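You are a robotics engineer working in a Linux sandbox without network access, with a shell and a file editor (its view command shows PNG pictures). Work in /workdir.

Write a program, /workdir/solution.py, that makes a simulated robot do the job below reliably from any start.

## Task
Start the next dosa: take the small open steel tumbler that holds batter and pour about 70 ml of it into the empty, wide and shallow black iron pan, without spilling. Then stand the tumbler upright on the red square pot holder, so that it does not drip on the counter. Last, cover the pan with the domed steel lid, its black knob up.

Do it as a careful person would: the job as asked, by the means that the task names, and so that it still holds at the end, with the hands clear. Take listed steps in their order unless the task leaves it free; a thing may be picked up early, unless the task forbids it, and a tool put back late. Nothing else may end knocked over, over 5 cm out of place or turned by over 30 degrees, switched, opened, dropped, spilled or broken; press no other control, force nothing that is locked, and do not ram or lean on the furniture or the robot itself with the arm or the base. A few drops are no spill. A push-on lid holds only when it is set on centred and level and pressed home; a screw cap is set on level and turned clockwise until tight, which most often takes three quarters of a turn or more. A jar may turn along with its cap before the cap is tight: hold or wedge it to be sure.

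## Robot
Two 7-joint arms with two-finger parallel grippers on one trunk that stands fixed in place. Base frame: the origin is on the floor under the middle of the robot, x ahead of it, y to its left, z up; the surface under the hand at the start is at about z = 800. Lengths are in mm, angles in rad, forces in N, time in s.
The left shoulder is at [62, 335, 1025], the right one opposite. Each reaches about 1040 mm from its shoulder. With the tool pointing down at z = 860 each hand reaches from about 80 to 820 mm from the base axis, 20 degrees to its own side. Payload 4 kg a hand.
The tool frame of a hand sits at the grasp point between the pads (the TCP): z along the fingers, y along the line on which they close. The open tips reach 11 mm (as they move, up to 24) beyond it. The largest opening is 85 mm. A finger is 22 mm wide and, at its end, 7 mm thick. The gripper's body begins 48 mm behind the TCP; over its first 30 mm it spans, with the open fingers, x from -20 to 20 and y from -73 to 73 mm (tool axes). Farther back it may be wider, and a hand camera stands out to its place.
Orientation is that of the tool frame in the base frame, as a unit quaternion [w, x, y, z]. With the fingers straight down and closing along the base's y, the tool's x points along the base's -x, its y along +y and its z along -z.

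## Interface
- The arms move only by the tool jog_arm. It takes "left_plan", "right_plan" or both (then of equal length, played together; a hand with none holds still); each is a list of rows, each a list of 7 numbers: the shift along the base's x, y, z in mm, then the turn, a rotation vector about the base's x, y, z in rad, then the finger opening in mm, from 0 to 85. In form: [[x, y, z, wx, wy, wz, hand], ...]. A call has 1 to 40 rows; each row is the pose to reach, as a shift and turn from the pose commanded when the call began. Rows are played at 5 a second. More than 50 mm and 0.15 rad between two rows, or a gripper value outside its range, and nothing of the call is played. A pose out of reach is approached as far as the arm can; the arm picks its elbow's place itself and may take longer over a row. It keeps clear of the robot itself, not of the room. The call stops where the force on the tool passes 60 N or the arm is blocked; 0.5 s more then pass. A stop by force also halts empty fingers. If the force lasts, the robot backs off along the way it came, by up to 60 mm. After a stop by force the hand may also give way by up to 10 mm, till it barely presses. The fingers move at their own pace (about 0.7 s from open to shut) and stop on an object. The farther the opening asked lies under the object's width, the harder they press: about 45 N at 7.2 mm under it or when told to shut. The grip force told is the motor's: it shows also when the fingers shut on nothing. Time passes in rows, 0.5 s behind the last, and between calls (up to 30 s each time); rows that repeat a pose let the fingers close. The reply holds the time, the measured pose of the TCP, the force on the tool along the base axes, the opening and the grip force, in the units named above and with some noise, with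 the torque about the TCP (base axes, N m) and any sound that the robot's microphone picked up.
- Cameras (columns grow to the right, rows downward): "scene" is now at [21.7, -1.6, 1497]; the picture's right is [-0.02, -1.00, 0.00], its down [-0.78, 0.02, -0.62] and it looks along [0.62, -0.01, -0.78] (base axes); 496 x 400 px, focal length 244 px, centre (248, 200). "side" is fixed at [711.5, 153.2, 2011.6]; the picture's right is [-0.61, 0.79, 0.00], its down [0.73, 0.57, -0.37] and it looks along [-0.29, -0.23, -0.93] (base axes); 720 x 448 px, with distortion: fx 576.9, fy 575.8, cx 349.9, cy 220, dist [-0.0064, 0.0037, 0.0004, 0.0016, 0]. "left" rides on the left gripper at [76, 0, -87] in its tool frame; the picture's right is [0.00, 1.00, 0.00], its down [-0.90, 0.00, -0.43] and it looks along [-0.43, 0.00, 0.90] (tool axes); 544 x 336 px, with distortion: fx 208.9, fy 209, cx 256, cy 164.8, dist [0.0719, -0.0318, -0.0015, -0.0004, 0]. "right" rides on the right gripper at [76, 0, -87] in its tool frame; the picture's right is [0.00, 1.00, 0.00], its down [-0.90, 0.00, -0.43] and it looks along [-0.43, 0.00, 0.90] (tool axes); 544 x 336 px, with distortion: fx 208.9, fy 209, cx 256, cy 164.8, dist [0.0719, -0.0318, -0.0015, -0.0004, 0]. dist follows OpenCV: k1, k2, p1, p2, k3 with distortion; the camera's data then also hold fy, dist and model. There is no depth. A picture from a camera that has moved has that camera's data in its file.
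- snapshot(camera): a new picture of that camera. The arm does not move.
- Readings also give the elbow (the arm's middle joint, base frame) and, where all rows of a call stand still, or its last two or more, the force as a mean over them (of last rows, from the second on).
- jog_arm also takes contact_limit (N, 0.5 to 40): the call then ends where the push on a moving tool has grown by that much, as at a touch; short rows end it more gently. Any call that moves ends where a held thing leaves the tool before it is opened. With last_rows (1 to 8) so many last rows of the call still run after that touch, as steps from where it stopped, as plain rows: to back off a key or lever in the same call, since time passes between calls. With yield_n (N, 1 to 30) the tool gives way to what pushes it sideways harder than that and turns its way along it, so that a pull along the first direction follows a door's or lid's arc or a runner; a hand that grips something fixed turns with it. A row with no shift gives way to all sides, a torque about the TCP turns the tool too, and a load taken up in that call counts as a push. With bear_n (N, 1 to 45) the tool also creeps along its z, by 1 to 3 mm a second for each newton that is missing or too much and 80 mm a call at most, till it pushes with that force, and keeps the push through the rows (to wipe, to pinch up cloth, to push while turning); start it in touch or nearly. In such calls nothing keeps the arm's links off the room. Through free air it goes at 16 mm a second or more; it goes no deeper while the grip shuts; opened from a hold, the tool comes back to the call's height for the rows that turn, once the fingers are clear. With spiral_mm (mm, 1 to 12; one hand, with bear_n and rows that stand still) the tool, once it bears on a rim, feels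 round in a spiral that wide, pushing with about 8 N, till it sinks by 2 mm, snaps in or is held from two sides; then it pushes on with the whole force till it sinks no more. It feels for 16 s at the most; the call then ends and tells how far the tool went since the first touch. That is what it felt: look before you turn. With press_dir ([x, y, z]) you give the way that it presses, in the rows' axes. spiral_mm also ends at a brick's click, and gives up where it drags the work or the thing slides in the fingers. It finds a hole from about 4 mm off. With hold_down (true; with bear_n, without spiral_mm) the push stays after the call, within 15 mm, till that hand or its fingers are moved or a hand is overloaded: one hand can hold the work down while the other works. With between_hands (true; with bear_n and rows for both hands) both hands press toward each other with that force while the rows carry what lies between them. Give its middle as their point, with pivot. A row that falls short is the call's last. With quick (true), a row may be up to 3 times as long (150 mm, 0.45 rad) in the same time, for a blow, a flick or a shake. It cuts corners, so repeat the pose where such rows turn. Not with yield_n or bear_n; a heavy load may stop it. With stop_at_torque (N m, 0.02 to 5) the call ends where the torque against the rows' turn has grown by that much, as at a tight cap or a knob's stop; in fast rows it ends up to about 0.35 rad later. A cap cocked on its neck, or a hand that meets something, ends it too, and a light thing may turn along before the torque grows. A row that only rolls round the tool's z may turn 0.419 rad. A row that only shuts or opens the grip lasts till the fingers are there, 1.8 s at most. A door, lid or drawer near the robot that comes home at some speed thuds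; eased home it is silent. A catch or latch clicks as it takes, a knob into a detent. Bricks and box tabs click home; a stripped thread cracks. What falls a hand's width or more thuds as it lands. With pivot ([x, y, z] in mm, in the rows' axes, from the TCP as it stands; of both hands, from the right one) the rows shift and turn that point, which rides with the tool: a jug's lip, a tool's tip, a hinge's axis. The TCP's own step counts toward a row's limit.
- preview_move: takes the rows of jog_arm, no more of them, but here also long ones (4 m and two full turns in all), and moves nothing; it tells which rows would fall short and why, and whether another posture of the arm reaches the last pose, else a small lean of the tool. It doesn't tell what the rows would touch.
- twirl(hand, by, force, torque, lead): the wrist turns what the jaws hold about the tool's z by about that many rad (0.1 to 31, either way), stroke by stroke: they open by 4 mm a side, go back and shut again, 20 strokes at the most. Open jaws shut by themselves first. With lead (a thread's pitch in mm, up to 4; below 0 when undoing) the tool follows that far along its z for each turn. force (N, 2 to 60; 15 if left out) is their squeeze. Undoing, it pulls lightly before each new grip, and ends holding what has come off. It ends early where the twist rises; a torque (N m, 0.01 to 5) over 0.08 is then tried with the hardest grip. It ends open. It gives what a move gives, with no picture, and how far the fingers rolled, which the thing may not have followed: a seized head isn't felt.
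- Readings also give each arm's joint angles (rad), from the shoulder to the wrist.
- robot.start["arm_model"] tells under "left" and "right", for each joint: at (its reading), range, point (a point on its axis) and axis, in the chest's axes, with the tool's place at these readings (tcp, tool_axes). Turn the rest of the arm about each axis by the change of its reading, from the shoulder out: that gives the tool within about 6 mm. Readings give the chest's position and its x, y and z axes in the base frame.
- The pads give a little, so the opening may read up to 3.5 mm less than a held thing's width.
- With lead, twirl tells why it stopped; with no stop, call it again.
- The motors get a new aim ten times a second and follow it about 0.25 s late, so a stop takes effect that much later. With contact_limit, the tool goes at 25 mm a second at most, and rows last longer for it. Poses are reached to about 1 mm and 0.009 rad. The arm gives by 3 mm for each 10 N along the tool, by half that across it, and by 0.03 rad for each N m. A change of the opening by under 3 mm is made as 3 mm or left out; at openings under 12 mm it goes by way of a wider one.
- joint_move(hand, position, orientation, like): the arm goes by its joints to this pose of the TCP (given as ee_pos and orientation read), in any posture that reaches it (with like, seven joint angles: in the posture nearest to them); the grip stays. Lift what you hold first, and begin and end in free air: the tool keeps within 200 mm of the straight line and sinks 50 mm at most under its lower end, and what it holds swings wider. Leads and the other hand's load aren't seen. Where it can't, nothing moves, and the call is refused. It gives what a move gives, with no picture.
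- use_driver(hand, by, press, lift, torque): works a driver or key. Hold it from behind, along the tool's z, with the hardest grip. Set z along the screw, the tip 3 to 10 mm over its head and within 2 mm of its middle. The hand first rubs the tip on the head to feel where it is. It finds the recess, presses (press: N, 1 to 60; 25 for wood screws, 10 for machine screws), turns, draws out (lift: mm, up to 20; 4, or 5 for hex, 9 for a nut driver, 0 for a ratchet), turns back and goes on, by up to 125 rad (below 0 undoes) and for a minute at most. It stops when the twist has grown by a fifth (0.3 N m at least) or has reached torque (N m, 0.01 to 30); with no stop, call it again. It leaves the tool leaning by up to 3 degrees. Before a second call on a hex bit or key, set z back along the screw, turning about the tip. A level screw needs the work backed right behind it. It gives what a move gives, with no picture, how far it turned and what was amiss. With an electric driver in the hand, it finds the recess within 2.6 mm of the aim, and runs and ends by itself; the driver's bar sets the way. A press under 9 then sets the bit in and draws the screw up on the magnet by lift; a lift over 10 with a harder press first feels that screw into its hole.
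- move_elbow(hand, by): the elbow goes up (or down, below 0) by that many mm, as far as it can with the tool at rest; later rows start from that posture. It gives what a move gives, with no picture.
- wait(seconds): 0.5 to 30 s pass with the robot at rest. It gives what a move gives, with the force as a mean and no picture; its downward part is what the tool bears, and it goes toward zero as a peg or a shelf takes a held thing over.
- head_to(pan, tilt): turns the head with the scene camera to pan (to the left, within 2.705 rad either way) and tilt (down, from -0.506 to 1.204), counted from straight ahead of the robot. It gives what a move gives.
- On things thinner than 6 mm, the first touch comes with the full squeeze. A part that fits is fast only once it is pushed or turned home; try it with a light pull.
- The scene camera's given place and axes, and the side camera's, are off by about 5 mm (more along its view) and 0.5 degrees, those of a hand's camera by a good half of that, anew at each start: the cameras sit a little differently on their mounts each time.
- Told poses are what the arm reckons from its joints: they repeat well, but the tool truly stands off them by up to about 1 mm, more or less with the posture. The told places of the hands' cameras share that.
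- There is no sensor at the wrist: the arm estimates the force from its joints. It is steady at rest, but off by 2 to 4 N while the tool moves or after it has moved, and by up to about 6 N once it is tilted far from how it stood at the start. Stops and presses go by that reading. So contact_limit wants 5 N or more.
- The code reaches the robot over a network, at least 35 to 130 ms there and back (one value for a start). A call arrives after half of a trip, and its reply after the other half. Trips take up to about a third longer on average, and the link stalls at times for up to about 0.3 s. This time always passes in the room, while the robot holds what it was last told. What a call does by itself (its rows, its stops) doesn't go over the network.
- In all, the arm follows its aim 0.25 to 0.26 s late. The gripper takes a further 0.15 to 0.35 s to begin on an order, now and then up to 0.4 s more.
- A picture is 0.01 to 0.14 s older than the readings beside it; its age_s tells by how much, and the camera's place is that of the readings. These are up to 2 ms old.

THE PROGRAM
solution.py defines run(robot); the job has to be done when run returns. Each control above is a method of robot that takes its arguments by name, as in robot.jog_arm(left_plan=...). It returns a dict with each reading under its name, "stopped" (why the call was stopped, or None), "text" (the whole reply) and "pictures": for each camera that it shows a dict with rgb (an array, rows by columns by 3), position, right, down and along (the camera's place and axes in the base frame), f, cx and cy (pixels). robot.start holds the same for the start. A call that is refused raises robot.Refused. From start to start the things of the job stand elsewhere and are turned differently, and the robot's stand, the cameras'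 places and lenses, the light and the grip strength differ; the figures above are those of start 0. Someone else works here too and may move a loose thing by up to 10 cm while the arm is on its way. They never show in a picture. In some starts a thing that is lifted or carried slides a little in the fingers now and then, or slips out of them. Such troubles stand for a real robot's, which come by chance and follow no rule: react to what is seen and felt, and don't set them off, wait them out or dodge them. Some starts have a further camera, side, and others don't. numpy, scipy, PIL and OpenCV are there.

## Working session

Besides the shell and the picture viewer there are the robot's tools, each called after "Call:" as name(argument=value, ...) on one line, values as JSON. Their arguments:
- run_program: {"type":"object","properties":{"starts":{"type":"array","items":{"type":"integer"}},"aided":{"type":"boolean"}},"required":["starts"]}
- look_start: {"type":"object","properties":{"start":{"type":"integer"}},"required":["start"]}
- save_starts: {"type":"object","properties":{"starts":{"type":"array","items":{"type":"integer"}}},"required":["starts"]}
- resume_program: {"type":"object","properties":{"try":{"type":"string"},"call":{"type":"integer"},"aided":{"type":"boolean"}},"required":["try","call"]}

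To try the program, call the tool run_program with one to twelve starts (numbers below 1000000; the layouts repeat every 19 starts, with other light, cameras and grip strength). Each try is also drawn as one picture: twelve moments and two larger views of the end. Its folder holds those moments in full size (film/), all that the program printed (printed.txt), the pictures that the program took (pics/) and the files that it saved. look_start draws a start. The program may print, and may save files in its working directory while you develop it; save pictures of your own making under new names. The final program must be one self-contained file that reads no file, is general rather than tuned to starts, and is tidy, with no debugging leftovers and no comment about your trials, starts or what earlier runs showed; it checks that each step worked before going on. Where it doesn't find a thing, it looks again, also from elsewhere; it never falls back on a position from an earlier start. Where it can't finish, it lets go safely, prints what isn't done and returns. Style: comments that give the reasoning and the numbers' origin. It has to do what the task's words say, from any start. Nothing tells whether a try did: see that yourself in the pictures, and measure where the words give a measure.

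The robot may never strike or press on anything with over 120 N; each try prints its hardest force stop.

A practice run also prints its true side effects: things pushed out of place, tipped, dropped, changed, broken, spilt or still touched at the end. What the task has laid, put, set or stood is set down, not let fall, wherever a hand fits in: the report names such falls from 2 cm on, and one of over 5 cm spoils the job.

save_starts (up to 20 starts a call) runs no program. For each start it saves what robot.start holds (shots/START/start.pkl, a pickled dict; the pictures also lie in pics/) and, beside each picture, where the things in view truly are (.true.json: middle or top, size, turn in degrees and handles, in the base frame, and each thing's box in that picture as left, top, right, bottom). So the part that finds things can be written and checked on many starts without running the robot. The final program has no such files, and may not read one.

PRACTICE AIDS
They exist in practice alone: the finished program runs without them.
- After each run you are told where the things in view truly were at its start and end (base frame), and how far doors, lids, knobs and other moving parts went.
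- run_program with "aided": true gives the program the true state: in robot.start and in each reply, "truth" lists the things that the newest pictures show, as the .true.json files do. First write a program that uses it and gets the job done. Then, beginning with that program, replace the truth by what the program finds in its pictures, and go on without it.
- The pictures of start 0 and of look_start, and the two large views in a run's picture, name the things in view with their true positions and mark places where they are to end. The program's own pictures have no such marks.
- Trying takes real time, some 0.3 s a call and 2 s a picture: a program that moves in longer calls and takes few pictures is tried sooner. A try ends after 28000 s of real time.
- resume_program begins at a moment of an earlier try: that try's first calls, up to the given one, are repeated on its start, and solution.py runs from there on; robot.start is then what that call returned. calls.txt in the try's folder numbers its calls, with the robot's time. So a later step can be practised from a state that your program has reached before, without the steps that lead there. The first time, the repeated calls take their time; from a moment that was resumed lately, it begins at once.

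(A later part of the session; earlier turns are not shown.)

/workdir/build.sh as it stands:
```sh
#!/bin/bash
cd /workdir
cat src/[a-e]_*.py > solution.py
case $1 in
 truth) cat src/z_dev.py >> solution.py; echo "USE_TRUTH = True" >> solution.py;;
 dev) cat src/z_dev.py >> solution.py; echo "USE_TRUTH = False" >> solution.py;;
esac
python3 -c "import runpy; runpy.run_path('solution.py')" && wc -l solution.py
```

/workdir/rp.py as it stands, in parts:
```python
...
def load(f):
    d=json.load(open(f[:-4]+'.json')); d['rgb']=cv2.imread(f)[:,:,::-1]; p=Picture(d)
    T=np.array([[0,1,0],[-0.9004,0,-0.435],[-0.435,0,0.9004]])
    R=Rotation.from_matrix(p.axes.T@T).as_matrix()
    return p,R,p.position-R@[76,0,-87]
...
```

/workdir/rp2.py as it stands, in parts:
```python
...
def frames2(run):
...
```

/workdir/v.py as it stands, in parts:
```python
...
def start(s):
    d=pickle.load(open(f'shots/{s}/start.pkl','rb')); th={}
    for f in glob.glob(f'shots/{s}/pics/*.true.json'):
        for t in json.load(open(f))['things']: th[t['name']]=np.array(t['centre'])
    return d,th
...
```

Call:
run_program(starts=[151,152,153,154,155,156,157,158,159,160,161,162])

```text
start 151: the program ran to its end; ended at 228 s after 117 calls; force stops 0; side effects: none; picture: runs/035_start151/film.png
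truly, at the start (base frame, mm): steel tumbler middle [381.0, 135.0, 848.0], turned 179.0 degrees; iron dosa pan middle [779.0, -29.0, 954.0], turned -101.0 degrees; pot holder middle [294.0, 296.0, 806.0], turned 10.0 degrees; steel pan lid middle [296.0, -257.0, 832.0], turned -8.0 degrees; right burner knob middle [588.0, -25.0, 881.0], turned to 0.0 degrees (shut 0.0, open 170.0); dinner plate middle [650.0, 178.0, 922.0], turned -90.0 degrees; ragi dosa middle [651.0, 181.0, 916.0], its own corners [[620.0, 271.0, 917.0], [558.0, 170.0, 911.0], [661.0, 87.0, 914.0], [745.0, 182.0, 916.0]], 100% lying open; tongs middle [515.0, -325.0, 815.0], turned -87.0 degrees; oil spoon middle [565.0, -250.0, 807.0], turned 82.0 degrees
truly, at the end (base frame, mm): steel tumbler middle [297.0, 285.0, 858.0], turned 167.0 degrees; iron dosa pan middle [779.0, -29.0, 954.0], turned -101.0 degrees; pot holder middle [294.0, 297.0, 806.0], turned 10.0 degrees; steel pan lid middle [776.0, -29.0, 993.0], turned 55.0 degrees; lid middle [690.0, -445.0, 1079.0], turned 180.0 degrees
truly, parts that move: right burner knob turns from 0 (shut) to 170 (open) degrees: 0 at the start, 0 to 0 on the way, 0 at the end; middle burner knob turns from 0 (shut) to 170 (open) degrees: 0 at the start, 0 to 0 on the way, 0 at the end; left burner knob turns from 0 (shut) to 170 (open) degrees: 0 at the start, 0 to 0 on the way, 0 at the end; left pot cupboard door turns from 0 (shut) to 108 (open) degrees: 0 at the start, 0 to 0 on the way, 0 at the end; right pot cupboard door turns from 0 (shut) to 108 (open) degrees: 0 at the start, 0 to 0 on the way, 0 at the end
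Poured about 70 ml.
Done: the batter is poured, the tumbler stands on the pot holder and the pan is covered.

start 152: the program ran to its end; ended at 227 s after 117 calls; force stops 0; side effects: none; picture: runs/035_start152/film.png
truly, at the start (base frame, mm): steel tumbler middle [438.0, -3.0, 848.0], turned 107.0 degrees; iron dosa pan middle [779.0, -79.0, 954.0], turned -101.0 degrees; pot holder middle [386.0, 297.0, 806.0], turned 159.0 degrees; steel pan lid middle [327.0, -220.0, 832.0], turned 88.0 degrees; right burner knob middle [588.0, -75.0, 881.0], turned to 0.0 degrees (shut 0.0, open 170.0); dinner plate middle [650.0, 128.0, 922.0], turned -90.0 degrees; ragi dosa middle [651.0, 131.0, 916.0], its own corners [[620.0, 221.0, 917.0], [557.0, 120.0, 911.0], [661.0, 37.0, 914.0], [745.0, 132.0, 916.0]], 100% lying open; tongs middle [515.0, -375.0, 815.0], turned -87.0 degrees; oil spoon middle [565.0, -300.0, 807.0], turned 82.0 degrees; lid middle [721.0, -363.0, 940.0], turned -72.0 degrees; paprika jar middle [690.0, -495.0, 1045.0], turned 180.0 degrees; wooden spatula middle [686.0, -294.0, 869.0], turned -178.0 degrees; left burner knob middle [588.0, 383.0, 881.0], turned to 0.0 degrees (shut 0.0, open 170.0); lid middle [685.0, -495.0, 957.0], turned 180.0 degrees
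truly, at the end (base frame, mm): steel tumbler middle [389.0, 308.0, 858.0], turned 88.0 degrees; iron dosa pan middle [779.0, -79.0, 954.0], turned -101.0 degrees; pot holder middle [386.0, 296.0, 806.0], turned 159.0 degrees; steel pan lid middle [780.0, -80.0, 993.0], turned 149.0 degrees; lid middle [690.0, -495.0, 1079.0], turned 180.0 degrees
truly, parts that move: right burner knob turns from 0 (shut) to 170 (open) degrees: 0 at the start, 0 to 0 on the way, 0 at the end; left burner knob turns from 0 (shut) to 170 (open) degrees: 0 at the start, 0 to 0 on the way, 0 at the end; middle burner knob turns from 0 (shut) to 170 (open) degrees: 0 at the start, 0 to 0 on the way, 0 at the end; right pot cupboard door turns from 0 (shut) to 108 (open) degrees: 0 at the start, 0 to 0 on the way, 0 at the end; left pot cupboard door turns from 0 (shut) to 108 (open) degrees: 0 at the start, 0 to 0 on the way, 0 at the end
Poured about 70 ml.
Done: the batter is poured, the tumbler stands on the pot holder and the pan is covered.

start 153: the program ran to its end; ended at 234 s after 117 calls; force stops 0; side effects: none; picture: runs/035_start153/film.png
truly, at the start (base frame, mm): steel tumbler middle [378.0, 98.0, 848.0], turned 4.0 degrees; iron dosa pan middle [779.0, -29.0, 954.0], turned -101.0 degrees; pot holder middle [458.0, 341.0, 806.0], turned -47.0 degrees; steel pan lid middle [322.0, -83.0, 832.0], turned 92.0 degrees; right burner knob middle [588.0, -25.0, 881.0], turned to 0.0 degrees (shut 0.0, open 170.0); dinner plate middle [650.0, 178.0, 922.0], turned -90.0 degrees; ragi dosa middle [651.0, 181.0, 916.0], its own corners [[620.0, 271.0, 917.0], [558.0, 170.0, 911.0], [661.0, 87.0, 914.0], [745.0, 182.0, 916.0]], 100% lying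 open; oil spoon middle [565.0, -250.0, 807.0], turned 82.0 degrees
truly, at the end (base frame, mm): steel tumbler middle [461.0, 334.0, 859.0], turned -28.0 degrees; iron dosa pan middle [779.0, -29.0, 954.0], turned -101.0 degrees; pot holder middle [458.0, 341.0, 806.0], turned -47.0 degrees; steel pan lid middle [779.0, -30.0, 993.0], turned 163.0 degrees
truly, parts that move: right burner knob turns from 0 (shut) to 170 (open) degrees: 0 at the start, 0 to 0 on the way, 0 at the end; middle burner knob turns from 0 (shut) to 170 (open) degrees: 0 at the start, 0 to 0 on the way, 0 at the end; left burner knob turns from 0 (shut) to 170 (open) degrees: 0 at the start, 0 to 0 on the way, 0 at the end; left pot cupboard door turns from 0 (shut) to 108 (open) degrees: 0 at the start, 0 to 0 on the way, 0 at the end
Poured about 70 ml.
Done: the batter is poured, the tumbler stands on the pot holder and the pan is covered.

start 154: the program ran to its end; ended at 233 s after 117 calls; force stops 0; side effects: none; picture: runs/035_start154/film.png
truly, at the start (base frame, mm): steel tumbler middle [323.0, -60.0, 848.0], turned -1.0 degrees; iron dosa pan middle [779.0, -129.0, 954.0], turned -101.0 degrees; pot holder middle [351.0, 310.0, 806.0], turned 30.0 degrees; steel pan lid middle [291.0, -309.0, 832.0], turned -90.0 degrees; right burner knob middle [588.0, -124.0, 881.0], turned to 0.0 degrees (shut 0.0, open 170.0); dinner plate middle [649.0, 78.0, 922.0], turned -90.0 degrees; ragi dosa middle [651.0, 81.0, 916.0], its own corners [[620.0, 171.0, 917.0], [557.0, 70.0, 911.0], [661.0, -13.0, 914.0], [745.0, 82.0, 916.0]], 100% lying open; oil spoon middle [565.0, -350.0, 807.0], turned 82.0 degrees; tongs middle [515.0, -425.0, 815.0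], turned -87.0 degrees; left burner knob middle [588.0, 333.0, 881.0], turned to 0.0 degrees (shut 0.0, open 170.0); lid middle [722.0, -413.0, 940.0], turned -72.0 degrees; wooden spatula middle [687.0, -344.0, 869.0], turned -178.0 degrees; paprika jar middle [690.0, -545.0, 1045.0], turned 180.0 degrees
truly, at the end (base frame, mm): steel tumbler middle [358.0, 311.0, 859.0], turned -34.0 degrees; iron dosa pan middle [779.0, -129.0, 954.0], turned -101.0 degrees; pot holder middle [351.0, 310.0, 806.0], turned 30.0 degrees; steel pan lid middle [779.0, -129.0, 993.0], turned -39.0 degrees; lid middle [690.0, -545.0, 1079.0], turned 180.0 degrees; paprika jar middle [690.0, -545.0, 1045.0], turned 180.0 degrees
truly, parts that move: right burner knob turns from 0 (shut) to 170 (open) degrees: 0 at the start, 0 to 0 on the way, 0 at the end; left burner knob turns from 0 (shut) to 170 (open) degrees: 0 at the start, 0 to 0 on the way, 0 at the end; middle burner knob turns from 0 (shut) to 170 (open) degrees: 0 at the start, 0 to 0 on the way, 0 at the end; left pot cupboard door turns from 0 (shut) to 108 (open) degrees: 0 at the start, 0 to 0 on the way, 0 at the end; right pot cupboard door turns from 0 (shut) to 108 (open) degrees: 0 at the start, 0 to 0 on the way, 0 at the end
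Poured about 71 ml.
Done: the batter is poured, the tumbler stands on the pot holder and the pan is covered.

start 155: the program ran to its end; ended at 219 s after 117 calls; force stops 0; side effects: none; picture: runs/035_start155/film.png
truly, at the start (base frame, mm): steel tumbler middle [486.0, 77.0, 848.0], turned 151.0 degrees; iron dosa pan middle [829.0, -79.0, 954.0], turned -101.0 degrees; pot holder middle [455.0, 282.0, 806.0], turned -40.0 degrees; steel pan lid middle [400.0, -253.0, 832.0], turned 1.0 degrees; middle burner knob middle [638.0, 157.0, 881.0], turned to 0.0 degrees (shut 0.0, open 170.0); dinner plate middle [699.0, 128.0, 922.0], turned -90.0 degrees
truly, at the end (base frame, mm): steel tumbler middle [443.0, 270.0, 858.0], turned 135.0 degrees; iron dosa pan middle [829.0, -79.0, 954.0], turned -101.0 degrees; pot holder middle [455.0, 282.0, 806.0], turned -40.0 degrees; steel pan lid middle [828.0, -79.0, 993.0], turned 49.0 degrees
truly, parts that move: middle burner knob turns from 0 (shut) to 170 (open) degrees: 0 at the start, 0 to 0 on the way, 0 at the end; right burner knob turns from 0 (shut) to 170 (open) degrees: 0 at the start, 0 to 0 on the way, 0 at the end; left burner knob turns from 0 (shut) to 170 (open) degrees: 0 at the start, 0 to 0 on the way, 0 at the end; right pot cupboard door turns from 0 (shut) to 108 (open) degrees: 0 at the start, 0 to 0 on the way, 0 at the end
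Poured about 70 ml.
Done: the batter is poured, the tumbler stands on the pot holder and the pan is covered.

start 156: the program ran to its end; ended at 265 s after 136 calls; force stops 0; side effects: none; picture: runs/035_start156/film.png
truly, at the start (base frame, mm): steel tumbler middle [416.0, -30.0, 848.0], turned -70.0 degrees; iron dosa pan middle [779.0, -79.0, 954.0], turned -101.0 degrees; pot holder middle [399.0, 425.0, 806.0], turned -121.0 degrees; steel pan lid middle [349.0, -290.0, 832.0], turned 179.0 degrees; right burner knob middle [588.0, -74.0, 881.0], turned to 0.0 degrees (shut 0.0, open 170.0); dinner plate middle [649.0, 128.0, 922.0], turned -90.0 degrees; ragi dosa middle [651.0, 131.0, 916.0], its own corners [[620.0, 221.0, 917.0], [557.0, 120.0, 911.0], [661.0, 37.0, 914.0], [745.0, 132.0, 916.0]], 100% lying open; tongs middle [515.0, -375.0, 815.0], turned -87.0 degrees; oil spoon middle [565.0, -300.0, 807.0], turned 82.0 degrees; lid middle [722.0, -363.0, 940.0], turned -72.0 degrees; paprika jar middle [690.0, -495.0, 1045.0], turned 180.0 degrees; wooden spatula middle [687.0, -294.0, 869.0], turned -178.0 degrees; lid middle [685.0, -495.0, 957.0], turned 180.0 degrees
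truly, at the end (base frame, mm): steel tumbler middle [390.0, 439.0, 858.0], turned -87.0 degrees; iron dosa pan middle [779.0, -79.0, 954.0], turned -101.0 degrees; pot holder middle [399.0, 425.0, 806.0], turned -121.0 degrees; steel pan lid middle [780.0, -80.0, 993.0], turned -134.0 degrees; lid middle [690.0, -495.0, 1079.0], turned 180.0 degrees
truly, parts that move: right burner knob turns from 0 (shut) to 170 (open) degrees: 0 at the start, 0 to 0 on the way, 0 at the end; middle burner knob turns from 0 (shut) to 170 (open) degrees: 0 at the start, 0 to 0 on the way, 0 at the end; left pot cupboard door turns from 0 (shut) to 108 (open) degrees: 0 at the start, 0 to 0 on the way, 0 at the end; left burner knob turns from 0 (shut) to 170 (open) degrees: 0 at the start, 0 to 0 on the way, 0 at the end; right pot cupboard door turns from 0 (shut) to 108 (open) degrees: 0 at the start, 0 to 0 on the way, 0 at the end
Poured about 70 ml.
Done: the batter is poured, the tumbler stands on the pot holder and the pan is covered.

start 157: the program ran to its end; ended at 370 s after 170 calls; force stops 0; side effects: none; picture: runs/035_start157/film.png
truly, at the start (base frame, mm): steel tumbler middle [454.0, 161.0, 848.0], turned 112.0 degrees; iron dosa pan middle [829.0, -29.0, 954.0], turned -101.0 degrees; pot holder middle [396.0, 472.0, 806.0], turned -82.0 degrees; steel pan lid middle [344.0, -69.0, 832.0], turned 175.0 degrees; right burner knob middle [638.0, -24.0, 881.0], turned to 0.0 degrees (shut 0.0, open 170.0)
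truly, at the end (base frame, mm): steel tumbler middle [383.0, 470.0, 858.0], turned 94.0 degrees; iron dosa pan middle [829.0, -29.0, 954.0], turned -101.0 degrees; pot holder middle [396.0, 471.0, 806.0], turned -82.0 degrees; steel pan lid middle [829.0, -31.0, 993.0], turned -108.0 degrees
truly, parts that move: right burner knob turns from 0 (shut) to 170 (open) degrees: 0 at the start, 0 to 0 on the way, 0 at the end; middle burner knob turns from 0 (shut) to 170 (open) degrees: 0 at the start, 0 to 0 on the way, 0 at the end; left burner knob turns from 0 (shut) to 170 (open) degrees: 0 at the start, 0 to 0 on the way, 0 at the end; left pot cupboard door turns from 0 (shut) to 108 (open) degrees: 0 at the start, 0 to 0 on the way, 0 at the end
Trying again, since the tumbler had slid in the fingers and needs a new grip.
Poured about 70 ml.
Trying again, since the lid slipped out of the fingers.
Done: the batter is poured, the tumbler stands on the pot holder and the pan is covered.

start 158: the program ran to its end; ended at 233 s after 117 calls; force stops 0; side effects: none; picture: runs/035_start158/film.png
truly, at the start (base frame, mm): steel tumbler middle [354.0, -15.0, 848.0], turned -4.0 degrees; iron dosa pan middle [829.0, -79.0, 954.0], turned -101.0 degrees; pot holder middle [329.0, 291.0, 806.0], turned 2.0 degrees; steel pan lid middle [348.0, -304.0, 832.0], turned -8.0 degrees; middle burner knob middle [638.0, 157.0, 881.0], turned to 0.0 degrees (shut 0.0, open 170.0); right burner knob middle [638.0, -75.0, 881.0], turned to 0.0 degrees (shut 0.0, open 170.0); dinner plate middle [700.0, 128.0, 922.0], turned -90.0 degrees; ragi dosa middle [701.0, 130.0, 916.0], its own corners [[670.0, 221.0, 917.0], [607.0, 120.0, 911.0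], [711.0, 37.0, 914.0], [795.0, 132.0, 916.0]], 100% lying open
truly, at the end (base frame, mm): steel tumbler middle [322.0, 279.0, 858.0], turned -13.0 degrees; iron dosa pan middle [829.0, -79.0, 954.0], turned -101.0 degrees; pot holder middle [329.0, 291.0, 806.0], turned 2.0 degrees; steel pan lid middle [828.0, -78.0, 993.0], turned 30.0 degrees
truly, parts that move: middle burner knob turns from 0 (shut) to 170 (open) degrees: 0 at the start, 0 to 0 on the way, 0 at the end; right burner knob turns from 0 (shut) to 170 (open) degrees: 0 at the start, 0 to 0 on the way, 0 at the end; left pot cupboard door turns from 0 (shut) to 108 (open) degrees: 0 at the start, 0 to 0 on the way, 0 at the end; left burner knob turns from 0 (shut) to 170 (open) degrees: 0 at the start, 0 to 0 on the way, 0 at the end; right pot cupboard door turns from 0 (shut) to 108 (open) degrees: 0 at the start, 0 to 0 on the way, 0 at the end
Poured about 70 ml.
Done: the batter is poured, the tumbler stands on the pot holder and the pan is covered.

start 159: the program ran to its end; ended at 234 s after 117 calls; force stops 0; side effects: none; picture: runs/035_start159/film.png
truly, at the start (base frame, mm): steel tumbler middle [333.0, 92.0, 848.0], turned -2.0 degrees; iron dosa pan middle [779.0, -129.0, 954.0], turned -101.0 degrees; pot holder middle [426.0, 302.0, 806.0], turned -88.0 degrees; steel pan lid middle [335.0, -320.0, 832.0], turned -95.0 degrees; right burner knob middle [588.0, -125.0, 881.0], turned to 0.0 degrees (shut 0.0, open 170.0); dinner plate middle [650.0, 78.0, 922.0], turned -90.0 degrees; ragi dosa middle [651.0, 81.0, 916.0], its own corners [[620.0, 171.0, 917.0], [557.0, 70.0, 911.0], [661.0, -13.0, 914.0], [745.0, 82.0, 916.0]],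 100% lying open; left burner knob middle [588.0, 333.0, 881.0], turned to 0.0 degrees (shut 0.0, open 170.0)
truly, at the end (base frame, mm): steel tumbler middle [417.0, 301.0, 858.0], turned -39.0 degrees; iron dosa pan middle [779.0, -129.0, 954.0], turned -101.0 degrees; pot holder middle [426.0, 300.0, 806.0], turned -88.0 degrees; steel pan lid middle [780.0, -130.0, 993.0], turned -61.0 degrees; lid middle [690.0, -545.0, 1079.0], turned 180.0 degrees; paprika jar middle [690.0, -545.0, 1045.0], turned 180.0 degrees
truly, parts that move: right burner knob turns from 0 (shut) to 170 (open) degrees: 0 at the start, 0 to 0 on the way, 0 at the end; left burner knob turns from 0 (shut) to 170 (open) degrees: 0 at the start, 0 to 0 on the way, 0 at the end; middle burner knob turns from 0 (shut) to 170 (open) degrees: 0 at the start, 0 to 0 on the way, 0 at the end; right pot cupboard door turns from 0 (shut) to 108 (open) degrees: 0 at the start, 0 to 0 on the way, 0 at the end
Poured about 70 ml.
Done: the batter is poured, the tumbler stands on the pot holder and the pan is covered.

start 160: the program ran to its end; ended at 309 s after 154 calls; force stops 0; side effects: none; picture: runs/035_start160/film.png
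truly, at the start (base frame, mm): steel tumbler middle [380.0, 20.0, 848.0], turned -139.0 degrees; iron dosa pan middle [829.0, -129.0, 954.0], turned -101.0 degrees; pot holder middle [463.0, 373.0, 806.0], turned 141.0 degrees; steel pan lid middle [364.0, -360.0, 832.0], turned 159.0 degrees; right burner knob middle [638.0, -124.0, 881.0], turned to 0.0 degrees (shut 0.0, open 170.0); middle burner knob middle [638.0, 107.0, 881.0], turned to 0.0 degrees (shut 0.0, open 170.0); tongs middle [565.0, -425.0, 815.0], turned -87.0 degrees; dinner plate middle [699.0, 78.0, 922.0], turned -90.0 degrees; oil spoon middle [615.0, -350.0, 807.0], turned 82.0 degrees; ragi dosa middle [701.0, 81.0, 916.0], its own corners [[670.0, 171.0, 917.0], [607.0, 70.0, 911.0], [711.0, -13.0, 914.0], [795.0, 82.0, 916.0]], 100% lying open
truly, at the end (base frame, mm): steel tumbler middle [467.0, 373.0, 858.0], turned -172.0 degrees; iron dosa pan middle [829.0, -129.0, 954.0], turned -101.0 degrees; pot holder middle [463.0, 374.0, 806.0], turned 141.0 degrees; steel pan lid middle [829.0, -128.0, 993.0], turned -166.0 degrees
truly, parts that move: right burner knob turns from 0 (shut) to 170 (open) degrees: 0 at the start, 0 to 0 on the way, 0 at the end; middle burner knob turns from 0 (shut) to 170 (open) degrees: 0 at the start, 0 to 0 on the way, 0 at the end; left burner knob turns from 0 (shut) to 170 (open) degrees: 0 at the start, 0 to 0 on the way, 0 at the end; left pot cupboard door turns from 0 (shut) to 108 (open) degrees: 0 at the start, 0 to 0 on the way, 0 at the end; right pot cupboard door turns from 0 (shut) to 108 (open) degrees: 0 at the start, 0 to 0 on the way, 0 at the end
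Trying again, since the tumbler had slid in the fingers and needs a new grip.
Poured about 67 ml.
Done: the batter is poured, the tumbler stands on the pot holder and the pan is covered.

start 161: the program ran to its end; ended at 122 s after 63 calls; force stops 0; side effects: tumbler is still touched; picture: runs/035_start161/film.png
truly, at the start (base frame, mm): steel tumbler middle [346.0, -61.0, 848.0], turned 20.0 degrees; iron dosa pan middle [829.0, -79.0, 954.0], turned -101.0 degrees; pot holder middle [352.0, 203.0, 806.0], turned 175.0 degrees; steel pan lid middle [356.0, -272.0, 832.0], turned -175.0 degrees; middle burner knob middle [638.0, 157.0, 881.0], turned to 0.0 degrees (shut 0.0, open 170.0); tongs middle [565.0, -375.0, 815.0], turned -87.0 degrees; dinner plate middle [700.0, 128.0, 922.0], turned -90.0 degrees; right burner knob middle [638.0, -75.0, 881.0], turned to 0.0 degrees (shut 0.0, open 170.0); ragi dosa middle [701.0, 130.0, 916.0], its own corners [[670.0, 221.0, 917.0], [607.0, 120.0, 911.0], [711.0, 37.0, 914.0], [795.0, 132.0, 916.0]], 100% lying open; oil spoon middle [615.0, -300.0, 807.0], turned 82.0 degrees; lid middle [740.0, -495.0, 1079.0], turned 180.0 degrees
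truly, at the end (base frame, mm): steel tumbler middle [789.0, -93.0, 1057.0], turned -28.0 degrees; iron dosa pan middle [829.0, -79.0, 954.0], turned -101.0 degrees; pot holder middle [352.0, 203.0, 806.0], turned 175.0 degrees; steel pan lid middle [356.0, -272.0, 832.0], turned -175.0 degrees; low pan support middle [828.0, -74.0, 925.0], turned -45.0 degrees; drip tray middle [828.0, -74.0, 905.0], turned -70.0 degrees; right burner knob middle [638.0, -75.0, 881.0], turned to 0.0 degrees (shut 0.0, open 170.0); dinner plate middle [700.0, 128.0, 922.0], turned -90.0 degrees; wooden spatula middle [736.0, -294.0, 869.0], turned -178.0 degrees; ragi dosa middle [701.0, 130.0, 916.0], its own corners [[670.0, 221.0, 917.0], [607.0, 120.0, 911.0], [711.0, 37.0, 914.0], [795.0, 132.0, 916.0]], 100% lying open; lid middle [771.0, -363.0, 940.0], turned -72.0 degrees; square trivet middle [891.0, 160.0, 945.0], turned -94.0 degrees; steel oil bowl middle [738.0, -266.0, 831.0], turned -90.0 degrees; tall pan support middle [902.0, 157.0, 927.0], turned -47.0 degrees; burner head middle [902.0, 157.0, 913.0], turned -90.0 degrees; drip tray middle [902.0, 157.0, 905.0], turned -70.0 degrees
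truly, parts that move: middle burner knob turns from 0 (shut) to 170 (open) degrees: 0 at the start, 0 to 0 on the way, 0 at the end; right burner knob turns from 0 (shut) to 170 (open) degrees: 0 at the start, 0 to 0 on the way, 0 at the end; left pot cupboard door turns from 0 (shut) to 108 (open) degrees: 0 at the start, 0 to 0 on the way, 0 at the end
Trying again, since the right arm was stopped on its way.
Stopped, since the right arm was stopped on its way. Not done: pouring 70 ml into the pan; standing the tumbler on the pot holder; covering the pan; the last check.
The right hand stays where it is, since the right arm was stopped on its way.

start 162: the program ran to its end; ended at 233 s after 120 calls; force stops 0; side effects: none; picture: runs/035_start162/film.png
truly, at the start (base frame, mm): steel tumbler middle [236.0, 47.0, 848.0], turned -164.0 degrees; iron dosa pan middle [779.0, -79.0, 954.0], turned -101.0 degrees; pot holder middle [316.0, 372.0, 806.0], turned -5.0 degrees; steel pan lid middle [336.0, -154.0, 832.0], turned -82.0 degrees; right burner knob middle [588.0, -75.0, 881.0], turned to 0.0 degrees (shut 0.0, open 170.0); oil spoon middle [565.0, -300.0, 807.0], turned 82.0 degrees
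truly, at the end (base frame, mm): steel tumbler middle [312.0, 359.0, 858.0], turned 149.0 degrees; iron dosa pan middle [779.0, -79.0, 954.0], turned -101.0 degrees; pot holder middle [317.0, 372.0, 806.0], turned -5.0 degrees; steel pan lid middle [778.0, -82.0, 993.0], turned -16.0 degrees; lid middle [690.0, -495.0, 1079.0], turned 180.0 degrees
truly, parts that move: right burner knob turns from 0 (shut) to 170 (open) degrees: 0 at the start, 0 to 0 on the way, 0 at the end; middle burner knob turns from 0 (shut) to 170 (open) degrees: 0 at the start, 0 to 0 on the way, 0 at the end; left pot cupboard door turns from 0 (shut) to 108 (open) degrees: 0 at the start, 0 to 0 on the way, 0 at the end; left burner knob turns from 0 (shut) to 170 (open) degrees: 0 at the start, 0 to 0 on the way, 0 at the end
Poured about 70 ml.
Trying again, since it found no way there; nothing moved.
Done: the batter is poured, the tumbler stands on the pot holder and the pan is covered.
```

```bash
cd /workdir && sed -n 18,70p runs/035_start161/calls.txt | tr '\n' ';'; echo; cat > t58.py <<'E'
from rp2 import *
run=sys.argv[1]
for f,kind,p,c,a,h in frames2(run):
    _,R,P=load(f); a2=R.T@a
    print(f[-13:-10],kind,P.round(),'pitch %.1f'%np.degrees(np.arcsin(-R[2,2])),'rim',R.T@(c-P),'piv %.1f'%(np.degrees(np.arctan2(-a2[2],a2[0]))-25),'tilt %.1f'%np.degrees(np.arccos(a[2])))
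E
python3 t58.py runs/035_start161; ls runs/035_start161/film
```

```text
18 45.2 s snapshot;19 48.9 s jog_arm;20 49.0 s snapshot;21 50.8 s jog_arm;22 50.9 s snapshot;23 54.6 s jog_arm;24 55.8 s jog_arm;25 59.4 s wait;26 59.5 s snapshot;27 60.8 s jog_arm;28 65.4 s jog_arm;29 65.5 s snapshot;30 66.8 s jog_arm;31 75.1 s jog_arm;32 75.2 s snapshot;33 76.8 s jog_arm;34 76.9 s snapshot;35 78.3 s jog_arm;36 78.4 s snapshot;37 79.9 s jog_arm;38 80.0 s snapshot;39 81.4 s jog_arm;40 81.5 s snapshot;41 83.0 s jog_arm;42 88.6 s jog_arm;43 92.2 s wait;44 92.3 s snapshot;45 93.8 s jog_arm;46 99.0 s jog_arm;47 99.1 s snapshot;48 100.6 s jog_arm;49 104.2 s jog_arm;50 104.3 s snapshot;51 105.7 s jog_arm;52 105.8 s snapshot;53 107.4 s jog_arm;54 107.5 s snapshot;55 108.9 s jog_arm;56 109.0 s snapshot;57 110.5 s jog_arm;58 110.5 s snapshot;59 112.0 s jog_arm;60 112.8 s jog_arm;61 116.5 s jog_arm;62 119.9 s jog_arm;63 121.5 s jog_arm;
021 grasp [343. -66. 871.] pitch 24.7 rim [22.  -2.7 -4.4] piv -0.3 tilt 0.0
024 tilt [ 344.  -66. 1078.] pitch 24.7 rim [22.1 -2.7 -4.4] piv -0.3 tilt 0.1
026 tilt [ 507. -208. 1109.] pitch 24.5 rim [21.9 -2.5 -4.2] piv -0.3 tilt 0.4
029 tilt [ 537. -181. 1108.] pitch 24.8 rim [22.2 -2.7 -4.6] piv -0.3 tilt 0.2
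034 read [ 815. -128. 1054.] pitch 24.9 rim [22.1 -2.7 -4.7] piv -0.3 tilt 0.4
038 tilt [ 815. -128. 1049.] pitch 37.6 rim [22.  -2.5 -4.6] piv -0.3 tilt 53.7
042 tilt [ 817. -119. 1043.] pitch 33.8 rim [21.7 -2.3 -4.4] piv -0.3 tilt 72.3
044 tilt [ 817. -118. 1044.] pitch 33.1 rim [21.7 -2.4 -4.4] piv -0.3 tilt 74.4
046 tilt [ 816. -118. 1044.] pitch 33.1 rim [21.9 -2.4 -4.5] piv -0.3 tilt 74.4
048 tilt [ 816. -118. 1044.] pitch 33.1 rim [21.8 -2.5 -4.5] piv -0.3 tilt 74.4
051 tilt [ 817. -118. 1045.] pitch 33.1 rim [21.7 -2.5 -4.5] piv -0.3 tilt 74.4
056 read [ 816. -126. 1054.] pitch 24.7 rim [22.  -2.6 -4.6] piv -0.3 tilt 0.4
061 tilt [ 817. -123. 1041.] pitch 35.0 rim [21.8 -2.5 -4.4] piv -0.3 tilt 68.5
064 tilt [ 817. -119. 1046.] pitch 32.9 rim [21.7 -2.4 -4.3] piv -0.3 tilt 74.9
067 tilt [ 816. -119. 1046.] pitch 32.7 rim [21.6 -2.4 -4.3] piv -0.3 tilt 75.4
069 tilt [ 816. -118. 1045.] pitch 32.3 rim [21.7 -2.3 -4.3] piv -0.3 tilt 75.6
071 tilt [ 816. -119. 1046.] pitch 32.3 rim [21.7 -2.4 -4.3] piv -0.3 tilt 75.6
074 tilt [ 816. -119. 1046.] pitch 31.4 rim [21.6 -2.3 -4.2] piv -0.3 tilt 76.3
00_0s.png
01_16s.png
02_18s.png
03_23s.png
04_38s.png
05_51s.png
06_65s.png
07_81s.png
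08_94s.png
09_99s.png
10_110s.png
11_122s.png
```

View /workdir/runs/035_start161/film.png

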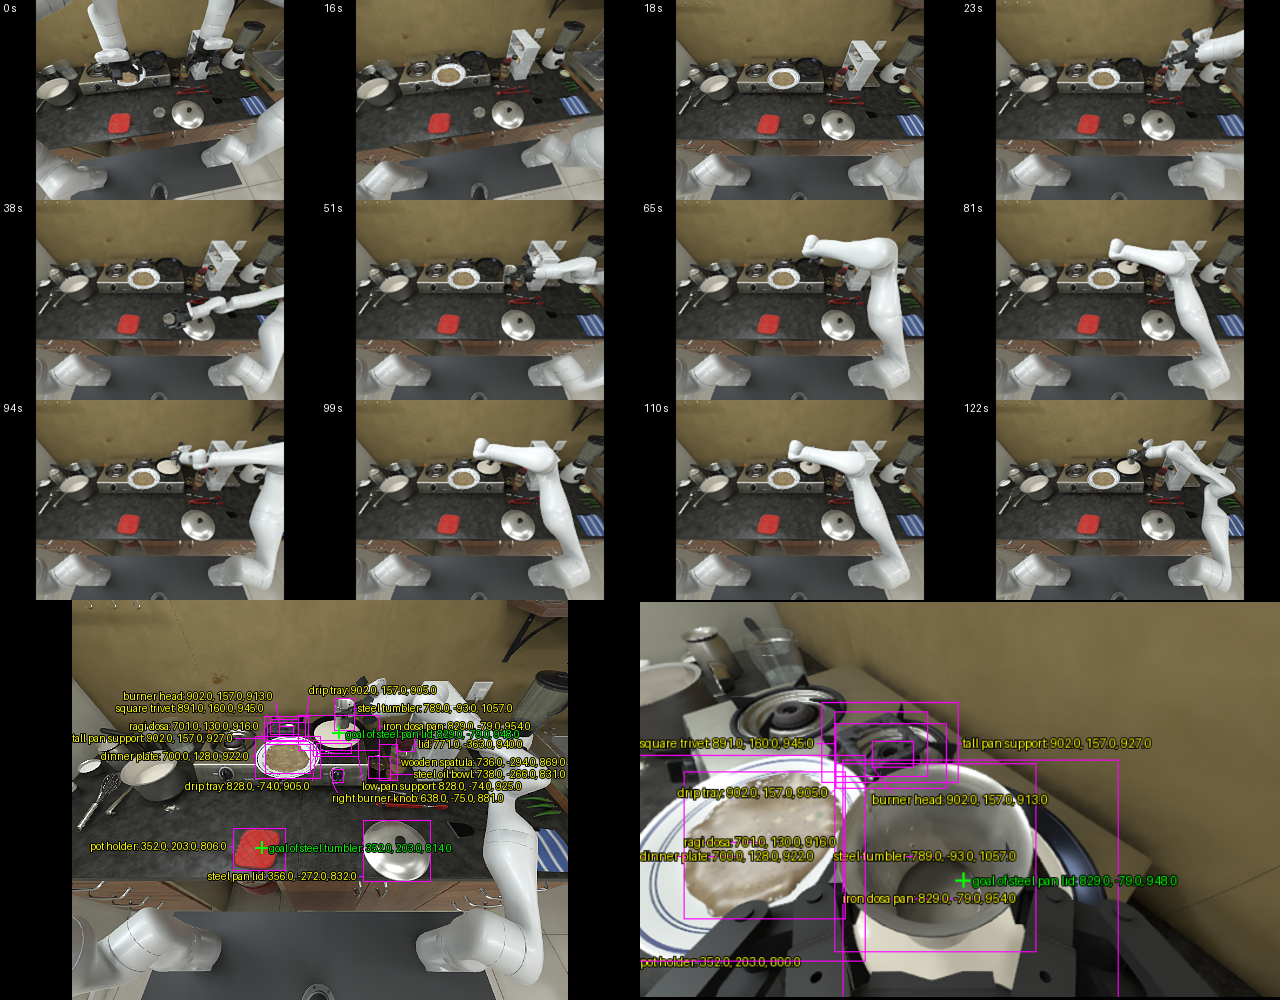

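```bash
cd /workdir && cat > solution.py <<'E'
import numpy as np
def run(robot):
    s = robot.start
    print("\n".join(l for l in s["text"].split("\n") if not l.startswith("left") and "picture" not in l)[:1300])
    m = s.get("arm_model")
    if m: print([j["range"] for j in m["right"]["joints"]] if "joints" in m["right"] else m["right"])
E
python3 - <<'E'
import pickle
d=pickle.load(open('/workdir/shots/0/start.pkl','rb')); print(d['arm_model']['right'])
E
```

```text
{'at': [0.52657, 0.00559, 0.04538, 1.22662, -0.0007, 1.90904, 2.65988], 'range': [[-3.05433, 3.05433], [-2.19911, 2.19911], [-3.05433, 3.05433], [0.03491, 2.53073], [-3.05433, 3.05433], [-2.04204, 2.04204], [-3.05433, 3.05433]], 'point': [[60.0, -330.0, -128.4], [62.7, -334.6, 0.0], [66.9, -339.6, 210.4], [65.0, -333.3, 420.8], [236.3, -236.6, 490.0], [324.8, -190.2, 525.1], [324.7, -190.0, 357.7]], 'axis': [[0.0, 0.0, 1.0], [-0.5026, 0.8645, 0.0], [-0.0049, -0.0028, -1.0], [-0.4629, 0.8864, -0.0003], [-0.8361, -0.4367, -0.3321], [-0.4631, 0.8863, 0.0004], [-0.0001, -0.0005, 1.0]], 'slides': [False, False, False, False, False, False, False], 'tcp': [324.8, -189.9, 215.6], 'tool_axes': [[-1.0, 0.0002, -0.0001], [0.0002, 1.0, 0.0005], [0.0001, 0.0005, -1.0]]}
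```

Call:
resume_program(try="035_start161", call=59)

```text
start 161: the program ran to its end; ended at 112 s after 0 calls; force stops 0; side effects: tumbler tipped; tumbler is still touched; picture: runs/036_start161/film.png
truly, at the start (base frame, mm): steel tumbler middle [346.0, -61.0, 848.0], turned 20.0 degrees; iron dosa pan middle [829.0, -79.0, 954.0], turned -101.0 degrees; pot holder middle [352.0, 203.0, 806.0], turned 175.0 degrees; steel pan lid middle [356.0, -272.0, 832.0], turned -175.0 degrees; middle burner knob middle [638.0, 157.0, 881.0], turned to 0.0 degrees (shut 0.0, open 170.0); tongs middle [565.0, -375.0, 815.0], turned -87.0 degrees; dinner plate middle [700.0, 128.0, 922.0], turned -90.0 degrees; right burner knob middle [638.0, -75.0, 881.0], turned to 0.0 degrees (shut 0.0, open 170.0); ragi dosa middle [701.0, 130.0, 916.0], its own corners [[670.0, 221.0, 917.0], [607.0, 120.0, 911.0], [711.0, 37.0, 914.0], [795.0, 132.0, 916.0]], 100% lying open; oil spoon middle [615.0, -300.0, 807.0], turned 82.0 degrees; lid middle [740.0, -495.0, 1079.0], turned 180.0 degrees
truly, at the end (base frame, mm): steel tumbler middle [816.0, -140.0, 1038.0], turned -26.0 degrees; iron dosa pan middle [829.0, -79.0, 954.0], turned -101.0 degrees; pot holder middle [352.0, 203.0, 806.0], turned 175.0 degrees; steel pan lid middle [356.0, -272.0, 832.0], turned -175.0 degrees; low pan support middle [828.0, -74.0, 925.0], turned -45.0 degrees; drip tray middle [828.0, -74.0, 905.0], turned -70.0 degrees; right burner knob middle [638.0, -75.0, 881.0], turned to 0.0 degrees (shut 0.0, open 170.0); wooden spatula middle [736.0, -294.0, 869.0], turned -178.0 degrees; lid middle [771.0, -363.0, 940.0], turned -72.0 degrees; steel oil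 bowl middle [738.0, -266.0, 831.0], turned -90.0 degrees; dinner plate middle [700.0, 128.0, 922.0], turned -90.0 degrees; ragi dosa middle [701.0, 130.0, 916.0], its own corners [[670.0, 221.0, 917.0], [607.0, 120.0, 911.0], [711.0, 37.0, 914.0], [795.0, 132.0, 916.0]], 100% lying open; square trivet middle [891.0, 160.0, 945.0], turned -94.0 degrees; oil jar middle [771.0, -363.0, 874.0], turned -72.0 degrees; tall pan support middle [902.0, 157.0, 927.0], turned -47.0 degrees; burner head middle [902.0, 157.0, 913.0], turned -90.0 degrees
truly, parts that move: middle burner knob turns from 0 (shut) to 170 (open) degrees: 0 at the start, 0 to 0 on the way, 0 at the end; right burner knob turns from 0 (shut) to 170 (open) degrees: 0 at the start, 0 to 0 on the way, 0 at the end; left pot cupboard door turns from 0 (shut) to 108 (open) degrees: 0 at the start, 0 to 0 on the way, 0 at the end
time_s: 112.0
right_ee_pos: [815.2, -119.4, 1046.4]
right_orientation: [0.426, 0.769, 0.412, 0.24]
right_contact_force: [0.5, -0.8, 1.2]
right_ft_torque: [0.34, 0.39, -0.04]
right_finger_gap: 64.4
right_grip_force: 39.8
right_joint angles: [0.346, 1.004, -0.686, 0.88, -1.531, -1.367, 3.054]
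right_elbow: [394.0, -217.0, 1255.0]
right hand out of reach, approached as far as the arm can: row 2 (row 2: joint 7 at its end (1 is at the shoulder); short by 4.0 mm and 0.035 rad)
right joints allow a turn about the tool's z of: [6.109, 0.0]
chest position: [0.1, -0.1, 1024.8]
chest axes: [[1.0, 0.0, 0.0], [0.0, 1.0, 0.0], [0.0, 0.0, 1.0]]
head pan, tilt: [0.0, 0.901]
{'at': [-0.80076, 0.23579, -1.34146, 1.36293, 0.2323, 1.71845, 2.64138], 'range': [[-3.05433, 3.05433], [-2.19911, 2.19911], [-3.05433, 3.05433], [0.03491, 2.53073], [-3.05433, 3.05433], [-2.04204, 2.04204], [-3.05433, 3.05433]], 'point': [[60.0, -330.0, -128.4], [56.1, -333.7, 0.0], [85.8, -373.5, 204.6], [116.8, -403.4, 410.6], [294.6, -299.4, 443.0], [386.5, -249.1, 458.8], [386.7, -248.8, 291.3]], 'axis': [[0.0, 0.0, 1.0], [0.7178, 0.6962, 0.0], [-0.1627, 0.1677, -0.9723], [-0.4961, 0.838, 0.2275], [-0.8681, -0.4735, -0.1488], [-0.4788, 0.8779, -0.0001], [-0.0016, -0.0007, 1.0]], 'slides': [False, False, False, False, False, False, False], 'tcp': [386.9, -248.7, 149.3], 'tool_axes': [[-1.0, 0.0009, -0.0016], [0.0009, 1.0, 0.0007], [0.0016, 0.0007, -1.0]]}
```

```bash
cd /workdir && ./build.sh dev; grep -h "^   #" runs/021_start34/log.txt | grep " r " | cut -c1-150 | sed -n '1,32p'
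```

```text
1163 solution.py
   #2 t16 r go_to/locate/take_tumbler/pour [ 344 -618 1315] q [-0.8 -0.2 -0.   1.4 -0.   1.2  0. ] ez 1437 gap 85.2  
   #6 t23 r go_to/close_in/grasp/take_tumbler [ 502 -241 1214] q [ 1.  -0.4  0.9  1.9 -0.3  0.6  0.8] ez 1419 gap 85.2  
   #7 t31 r close_in/grasp/take_tumbler/pour [ 364  -17 1000] q [ 0.7  0.5  0.8  2.2  1.7 -1.6 -0.5] ez 1386 gap 85.2  
   #9 t34 r follow/move/close_in/grasp [354  44 928] q [ 0.8  0.7  0.7  2.3  1.4 -1.5 -0.3] ez 1338 gap 85.2  
   #11 t36 r follow/move/close_in/grasp [355  45 897] q [ 0.8  0.8  0.6  2.3  1.4 -1.6 -0.3] ez 1310 gap 85.2  
   #13 t38 r follow/move/close_in/grasp [349 104 869] q [ 0.9  0.9  0.6  2.2  1.2 -1.5 -0.3] ez 1287 gap 85.2  
   #15 t41 r grip/grasp/take_tumbler/pour [349 104 870] q [ 0.9  0.9  0.6  2.2  1.2 -1.5 -0.3] ez 1288 gap 65.6  
   #17 t45 r follow/move/carry/rise [ 349  103 1074] q [ 1.   0.3  0.7  2.1  1.6 -1.3 -0.9] ez 1419 gap 64.0  
   #19 t50 r follow/move/carry/look_at [ 505 -208 1102] q [ 0.4  0.3  1.   2.1  1.7 -1.5 -0.8] ez 1425 gap 64.0  
   #21 t52 r follow/move/carry/look_at [ 489 -187 1102] q [ 0.5  0.3  1.   2.1  1.7 -1.5 -0.8] ez 1423 gap 64.0  
   #23 t56 r follow/move/approach/pour [ 766 -125 1070] q [ 0.8  0.7  1.   1.8  0.9 -0.6 -1.2] ez 1351 gap 63.6  
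   #24 t58 r follow/move/approach/pour [ 766 -126 1045] q [ 0.9  0.7  1.   1.8  0.8 -0.7 -1.2] ez 1335 gap 63.6  
   #27 t62 r follow/move/steady/batter_left [ 765 -125 1044] q [ 0.9  0.7  1.   1.8  0.8 -0.7 -1.2] ez 1334 gap 63.6  
   #28 t66 r follow/tip/pour/_p [ 763 -134 1046] q [ 1.1  0.9  1.4  1.5  2.1 -0.6 -2.1] ez 1266 gap 63.6  
   #30 t68 r follow/move/steady/pour [ 764 -133 1045] q [ 1.1  0.9  1.4  1.5  2.1 -0.6 -2.1] ez 1266 gap 63.6  
   #31 t75 r follow/tip/pour/_p [ 765 -128 1035] q [ 1.2  1.1  1.5  1.3  2.3 -0.7 -2.2] ez 1201 gap 63.6  
   #33 t77 r follow/move/steady/pour [ 764 -126 1036] q [ 1.2  1.2  1.5  1.3  2.3 -0.7 -2.2] ez 1190 gap 63.6  
   #35 t78 r follow/move/steady/pour [ 766 -127 1036] q [ 1.2  1.1  1.5  1.3  2.3 -0.7 -2.2] ez 1193 gap 63.6  
   #37 t79 r follow/move/steady/pour [ 765 -126 1035] q [ 1.2  1.2  1.5  1.3  2.3 -0.7 -2.2] ez 1190 gap 63.6  
   #39 t81 r follow/move/steady/pour [ 765 -126 1037] q [ 1.2  1.1  1.5  1.3  2.3 -0.7 -2.2] ez 1191 gap 63.6  
   #41 t82 r follow/move/steady/pour [ 765 -126 1036] q [ 1.2  1.1  1.5  1.3  2.3 -0.7 -2.2] ez 1193 gap 63.6  
   #43 t83 r follow/move/steady/pour [ 765 -126 1036] q [ 1.2  1.1  1.5  1.3  2.3 -0.7 -2.2] ez 1191 gap 63.6  
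   #44 t88 r follow/tip/pour/_p [ 765 -123 1045] q [ 0.8  0.7  0.9  1.8  0.8 -0.6 -1.1] ez 1346 gap 63.6  
   #47 t93 r follow/move/steady/batter_left [ 765 -126 1044] q [ 0.8  0.7  0.9  1.8  0.8 -0.6 -1.1] ez 1345 gap 63.6  
   #48 t98 r follow/tip/pour/_p [ 765 -130 1036] q [ 1.2  1.1  1.5  1.3  2.3 -0.7 -2.2] ez 1219 gap 63.6  
   #50 t99 r follow/move/steady/pour [ 765 -128 1035] q [ 1.2  1.1  1.5  1.3  2.3 -0.7 -2.2] ez 1219 gap 63.6  
   #51 t102 r follow/tip/pour/_p [ 764 -127 1036] q [ 1.2  1.1  1.5  1.3  2.4 -0.7 -2.2] ez 1202 gap 63.6  
   #53 t103 r follow/move/steady/pour [ 764 -126 1037] q [ 1.2  1.1  1.5  1.3  2.4 -0.7 -2.2] ez 1195 gap 63.6  
   #55 t105 r follow/move/steady/pour [ 764 -124 1037] q [ 1.2  1.1  1.5  1.3  2.4 -0.7 -2.2] ez 1193 gap 63.6  
   #57 t106 r follow/move/steady/pour [ 766 -126 1038] q [ 1.2  1.1  1.5  1.3  2.4 -0.7 -2.2] ez 1196 gap 63.6  
   #59 t107 r follow/move/steady/pour [ 765 -126 1037] q [ 1.2  1.1  1.5  1.3  2.4 -0.7 -2.2] ez 1195 gap 63.6  
   #61 t108 r follow/move/steady/pour [ 765 -125 1038] q [ 1.2  1.1  1.5  1.3  2.4 -0.7 -2.2] ez 1194 gap 63.6  
```

Call:
run_program(starts=[161], aided=true)

```text
start 161: the program ran to its end; ended at 231 s after 117 calls; force stops 0; side effects: none; picture: runs/037_start161/film.png
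truly, at the start (base frame, mm): steel tumbler middle [346.0, -61.0, 848.0], turned 20.0 degrees; iron dosa pan middle [829.0, -79.0, 954.0], turned -101.0 degrees; pot holder middle [352.0, 203.0, 806.0], turned 175.0 degrees; steel pan lid middle [356.0, -272.0, 832.0], turned -175.0 degrees; middle burner knob middle [638.0, 157.0, 881.0], turned to 0.0 degrees (shut 0.0, open 170.0); tongs middle [565.0, -375.0, 815.0], turned -87.0 degrees; dinner plate middle [700.0, 128.0, 922.0], turned -90.0 degrees; right burner knob middle [638.0, -75.0, 881.0], turned to 0.0 degrees (shut 0.0, open 170.0); ragi dosa middle [701.0, 130.0, 916.0], its own corners [[670.0, 221.0, 917.0], [607.0, 120.0, 911.0], [711.0, 37.0, 914.0], [795.0, 132.0, 916.0]], 100% lying open; oil spoon middle [615.0, -300.0, 807.0], turned 82.0 degrees; lid middle [740.0, -495.0, 1079.0], turned 180.0 degrees
truly, at the end (base frame, mm): steel tumbler middle [361.0, 218.0, 858.0], turned 10.0 degrees; iron dosa pan middle [829.0, -79.0, 954.0], turned -101.0 degrees; pot holder middle [352.0, 203.0, 806.0], turned 175.0 degrees; steel pan lid middle [829.0, -79.0, 993.0], turned -126.0 degrees
truly, parts that move: middle burner knob turns from 0 (shut) to 170 (open) degrees: 0 at the start, 0 to 0 on the way, 0 at the end; right burner knob turns from 0 (shut) to 170 (open) degrees: 0 at the start, 0 to 0 on the way, 0 at the end; left pot cupboard door turns from 0 (shut) to 108 (open) degrees: 0 at the start, 0 to 0 on the way, 0 at the end; left burner knob turns from 0 (shut) to 170 (open) degrees: 0 at the start, 0 to 0 on the way, 0 at the end; right pot cupboard door turns from 0 (shut) to 108 (open) degrees: 0 at the start, 0 to 0 on the way, 0 at the end
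Poured about 70 ml.
Done: the batter is poured, the tumbler stands on the pot holder and the pan is covered.
```

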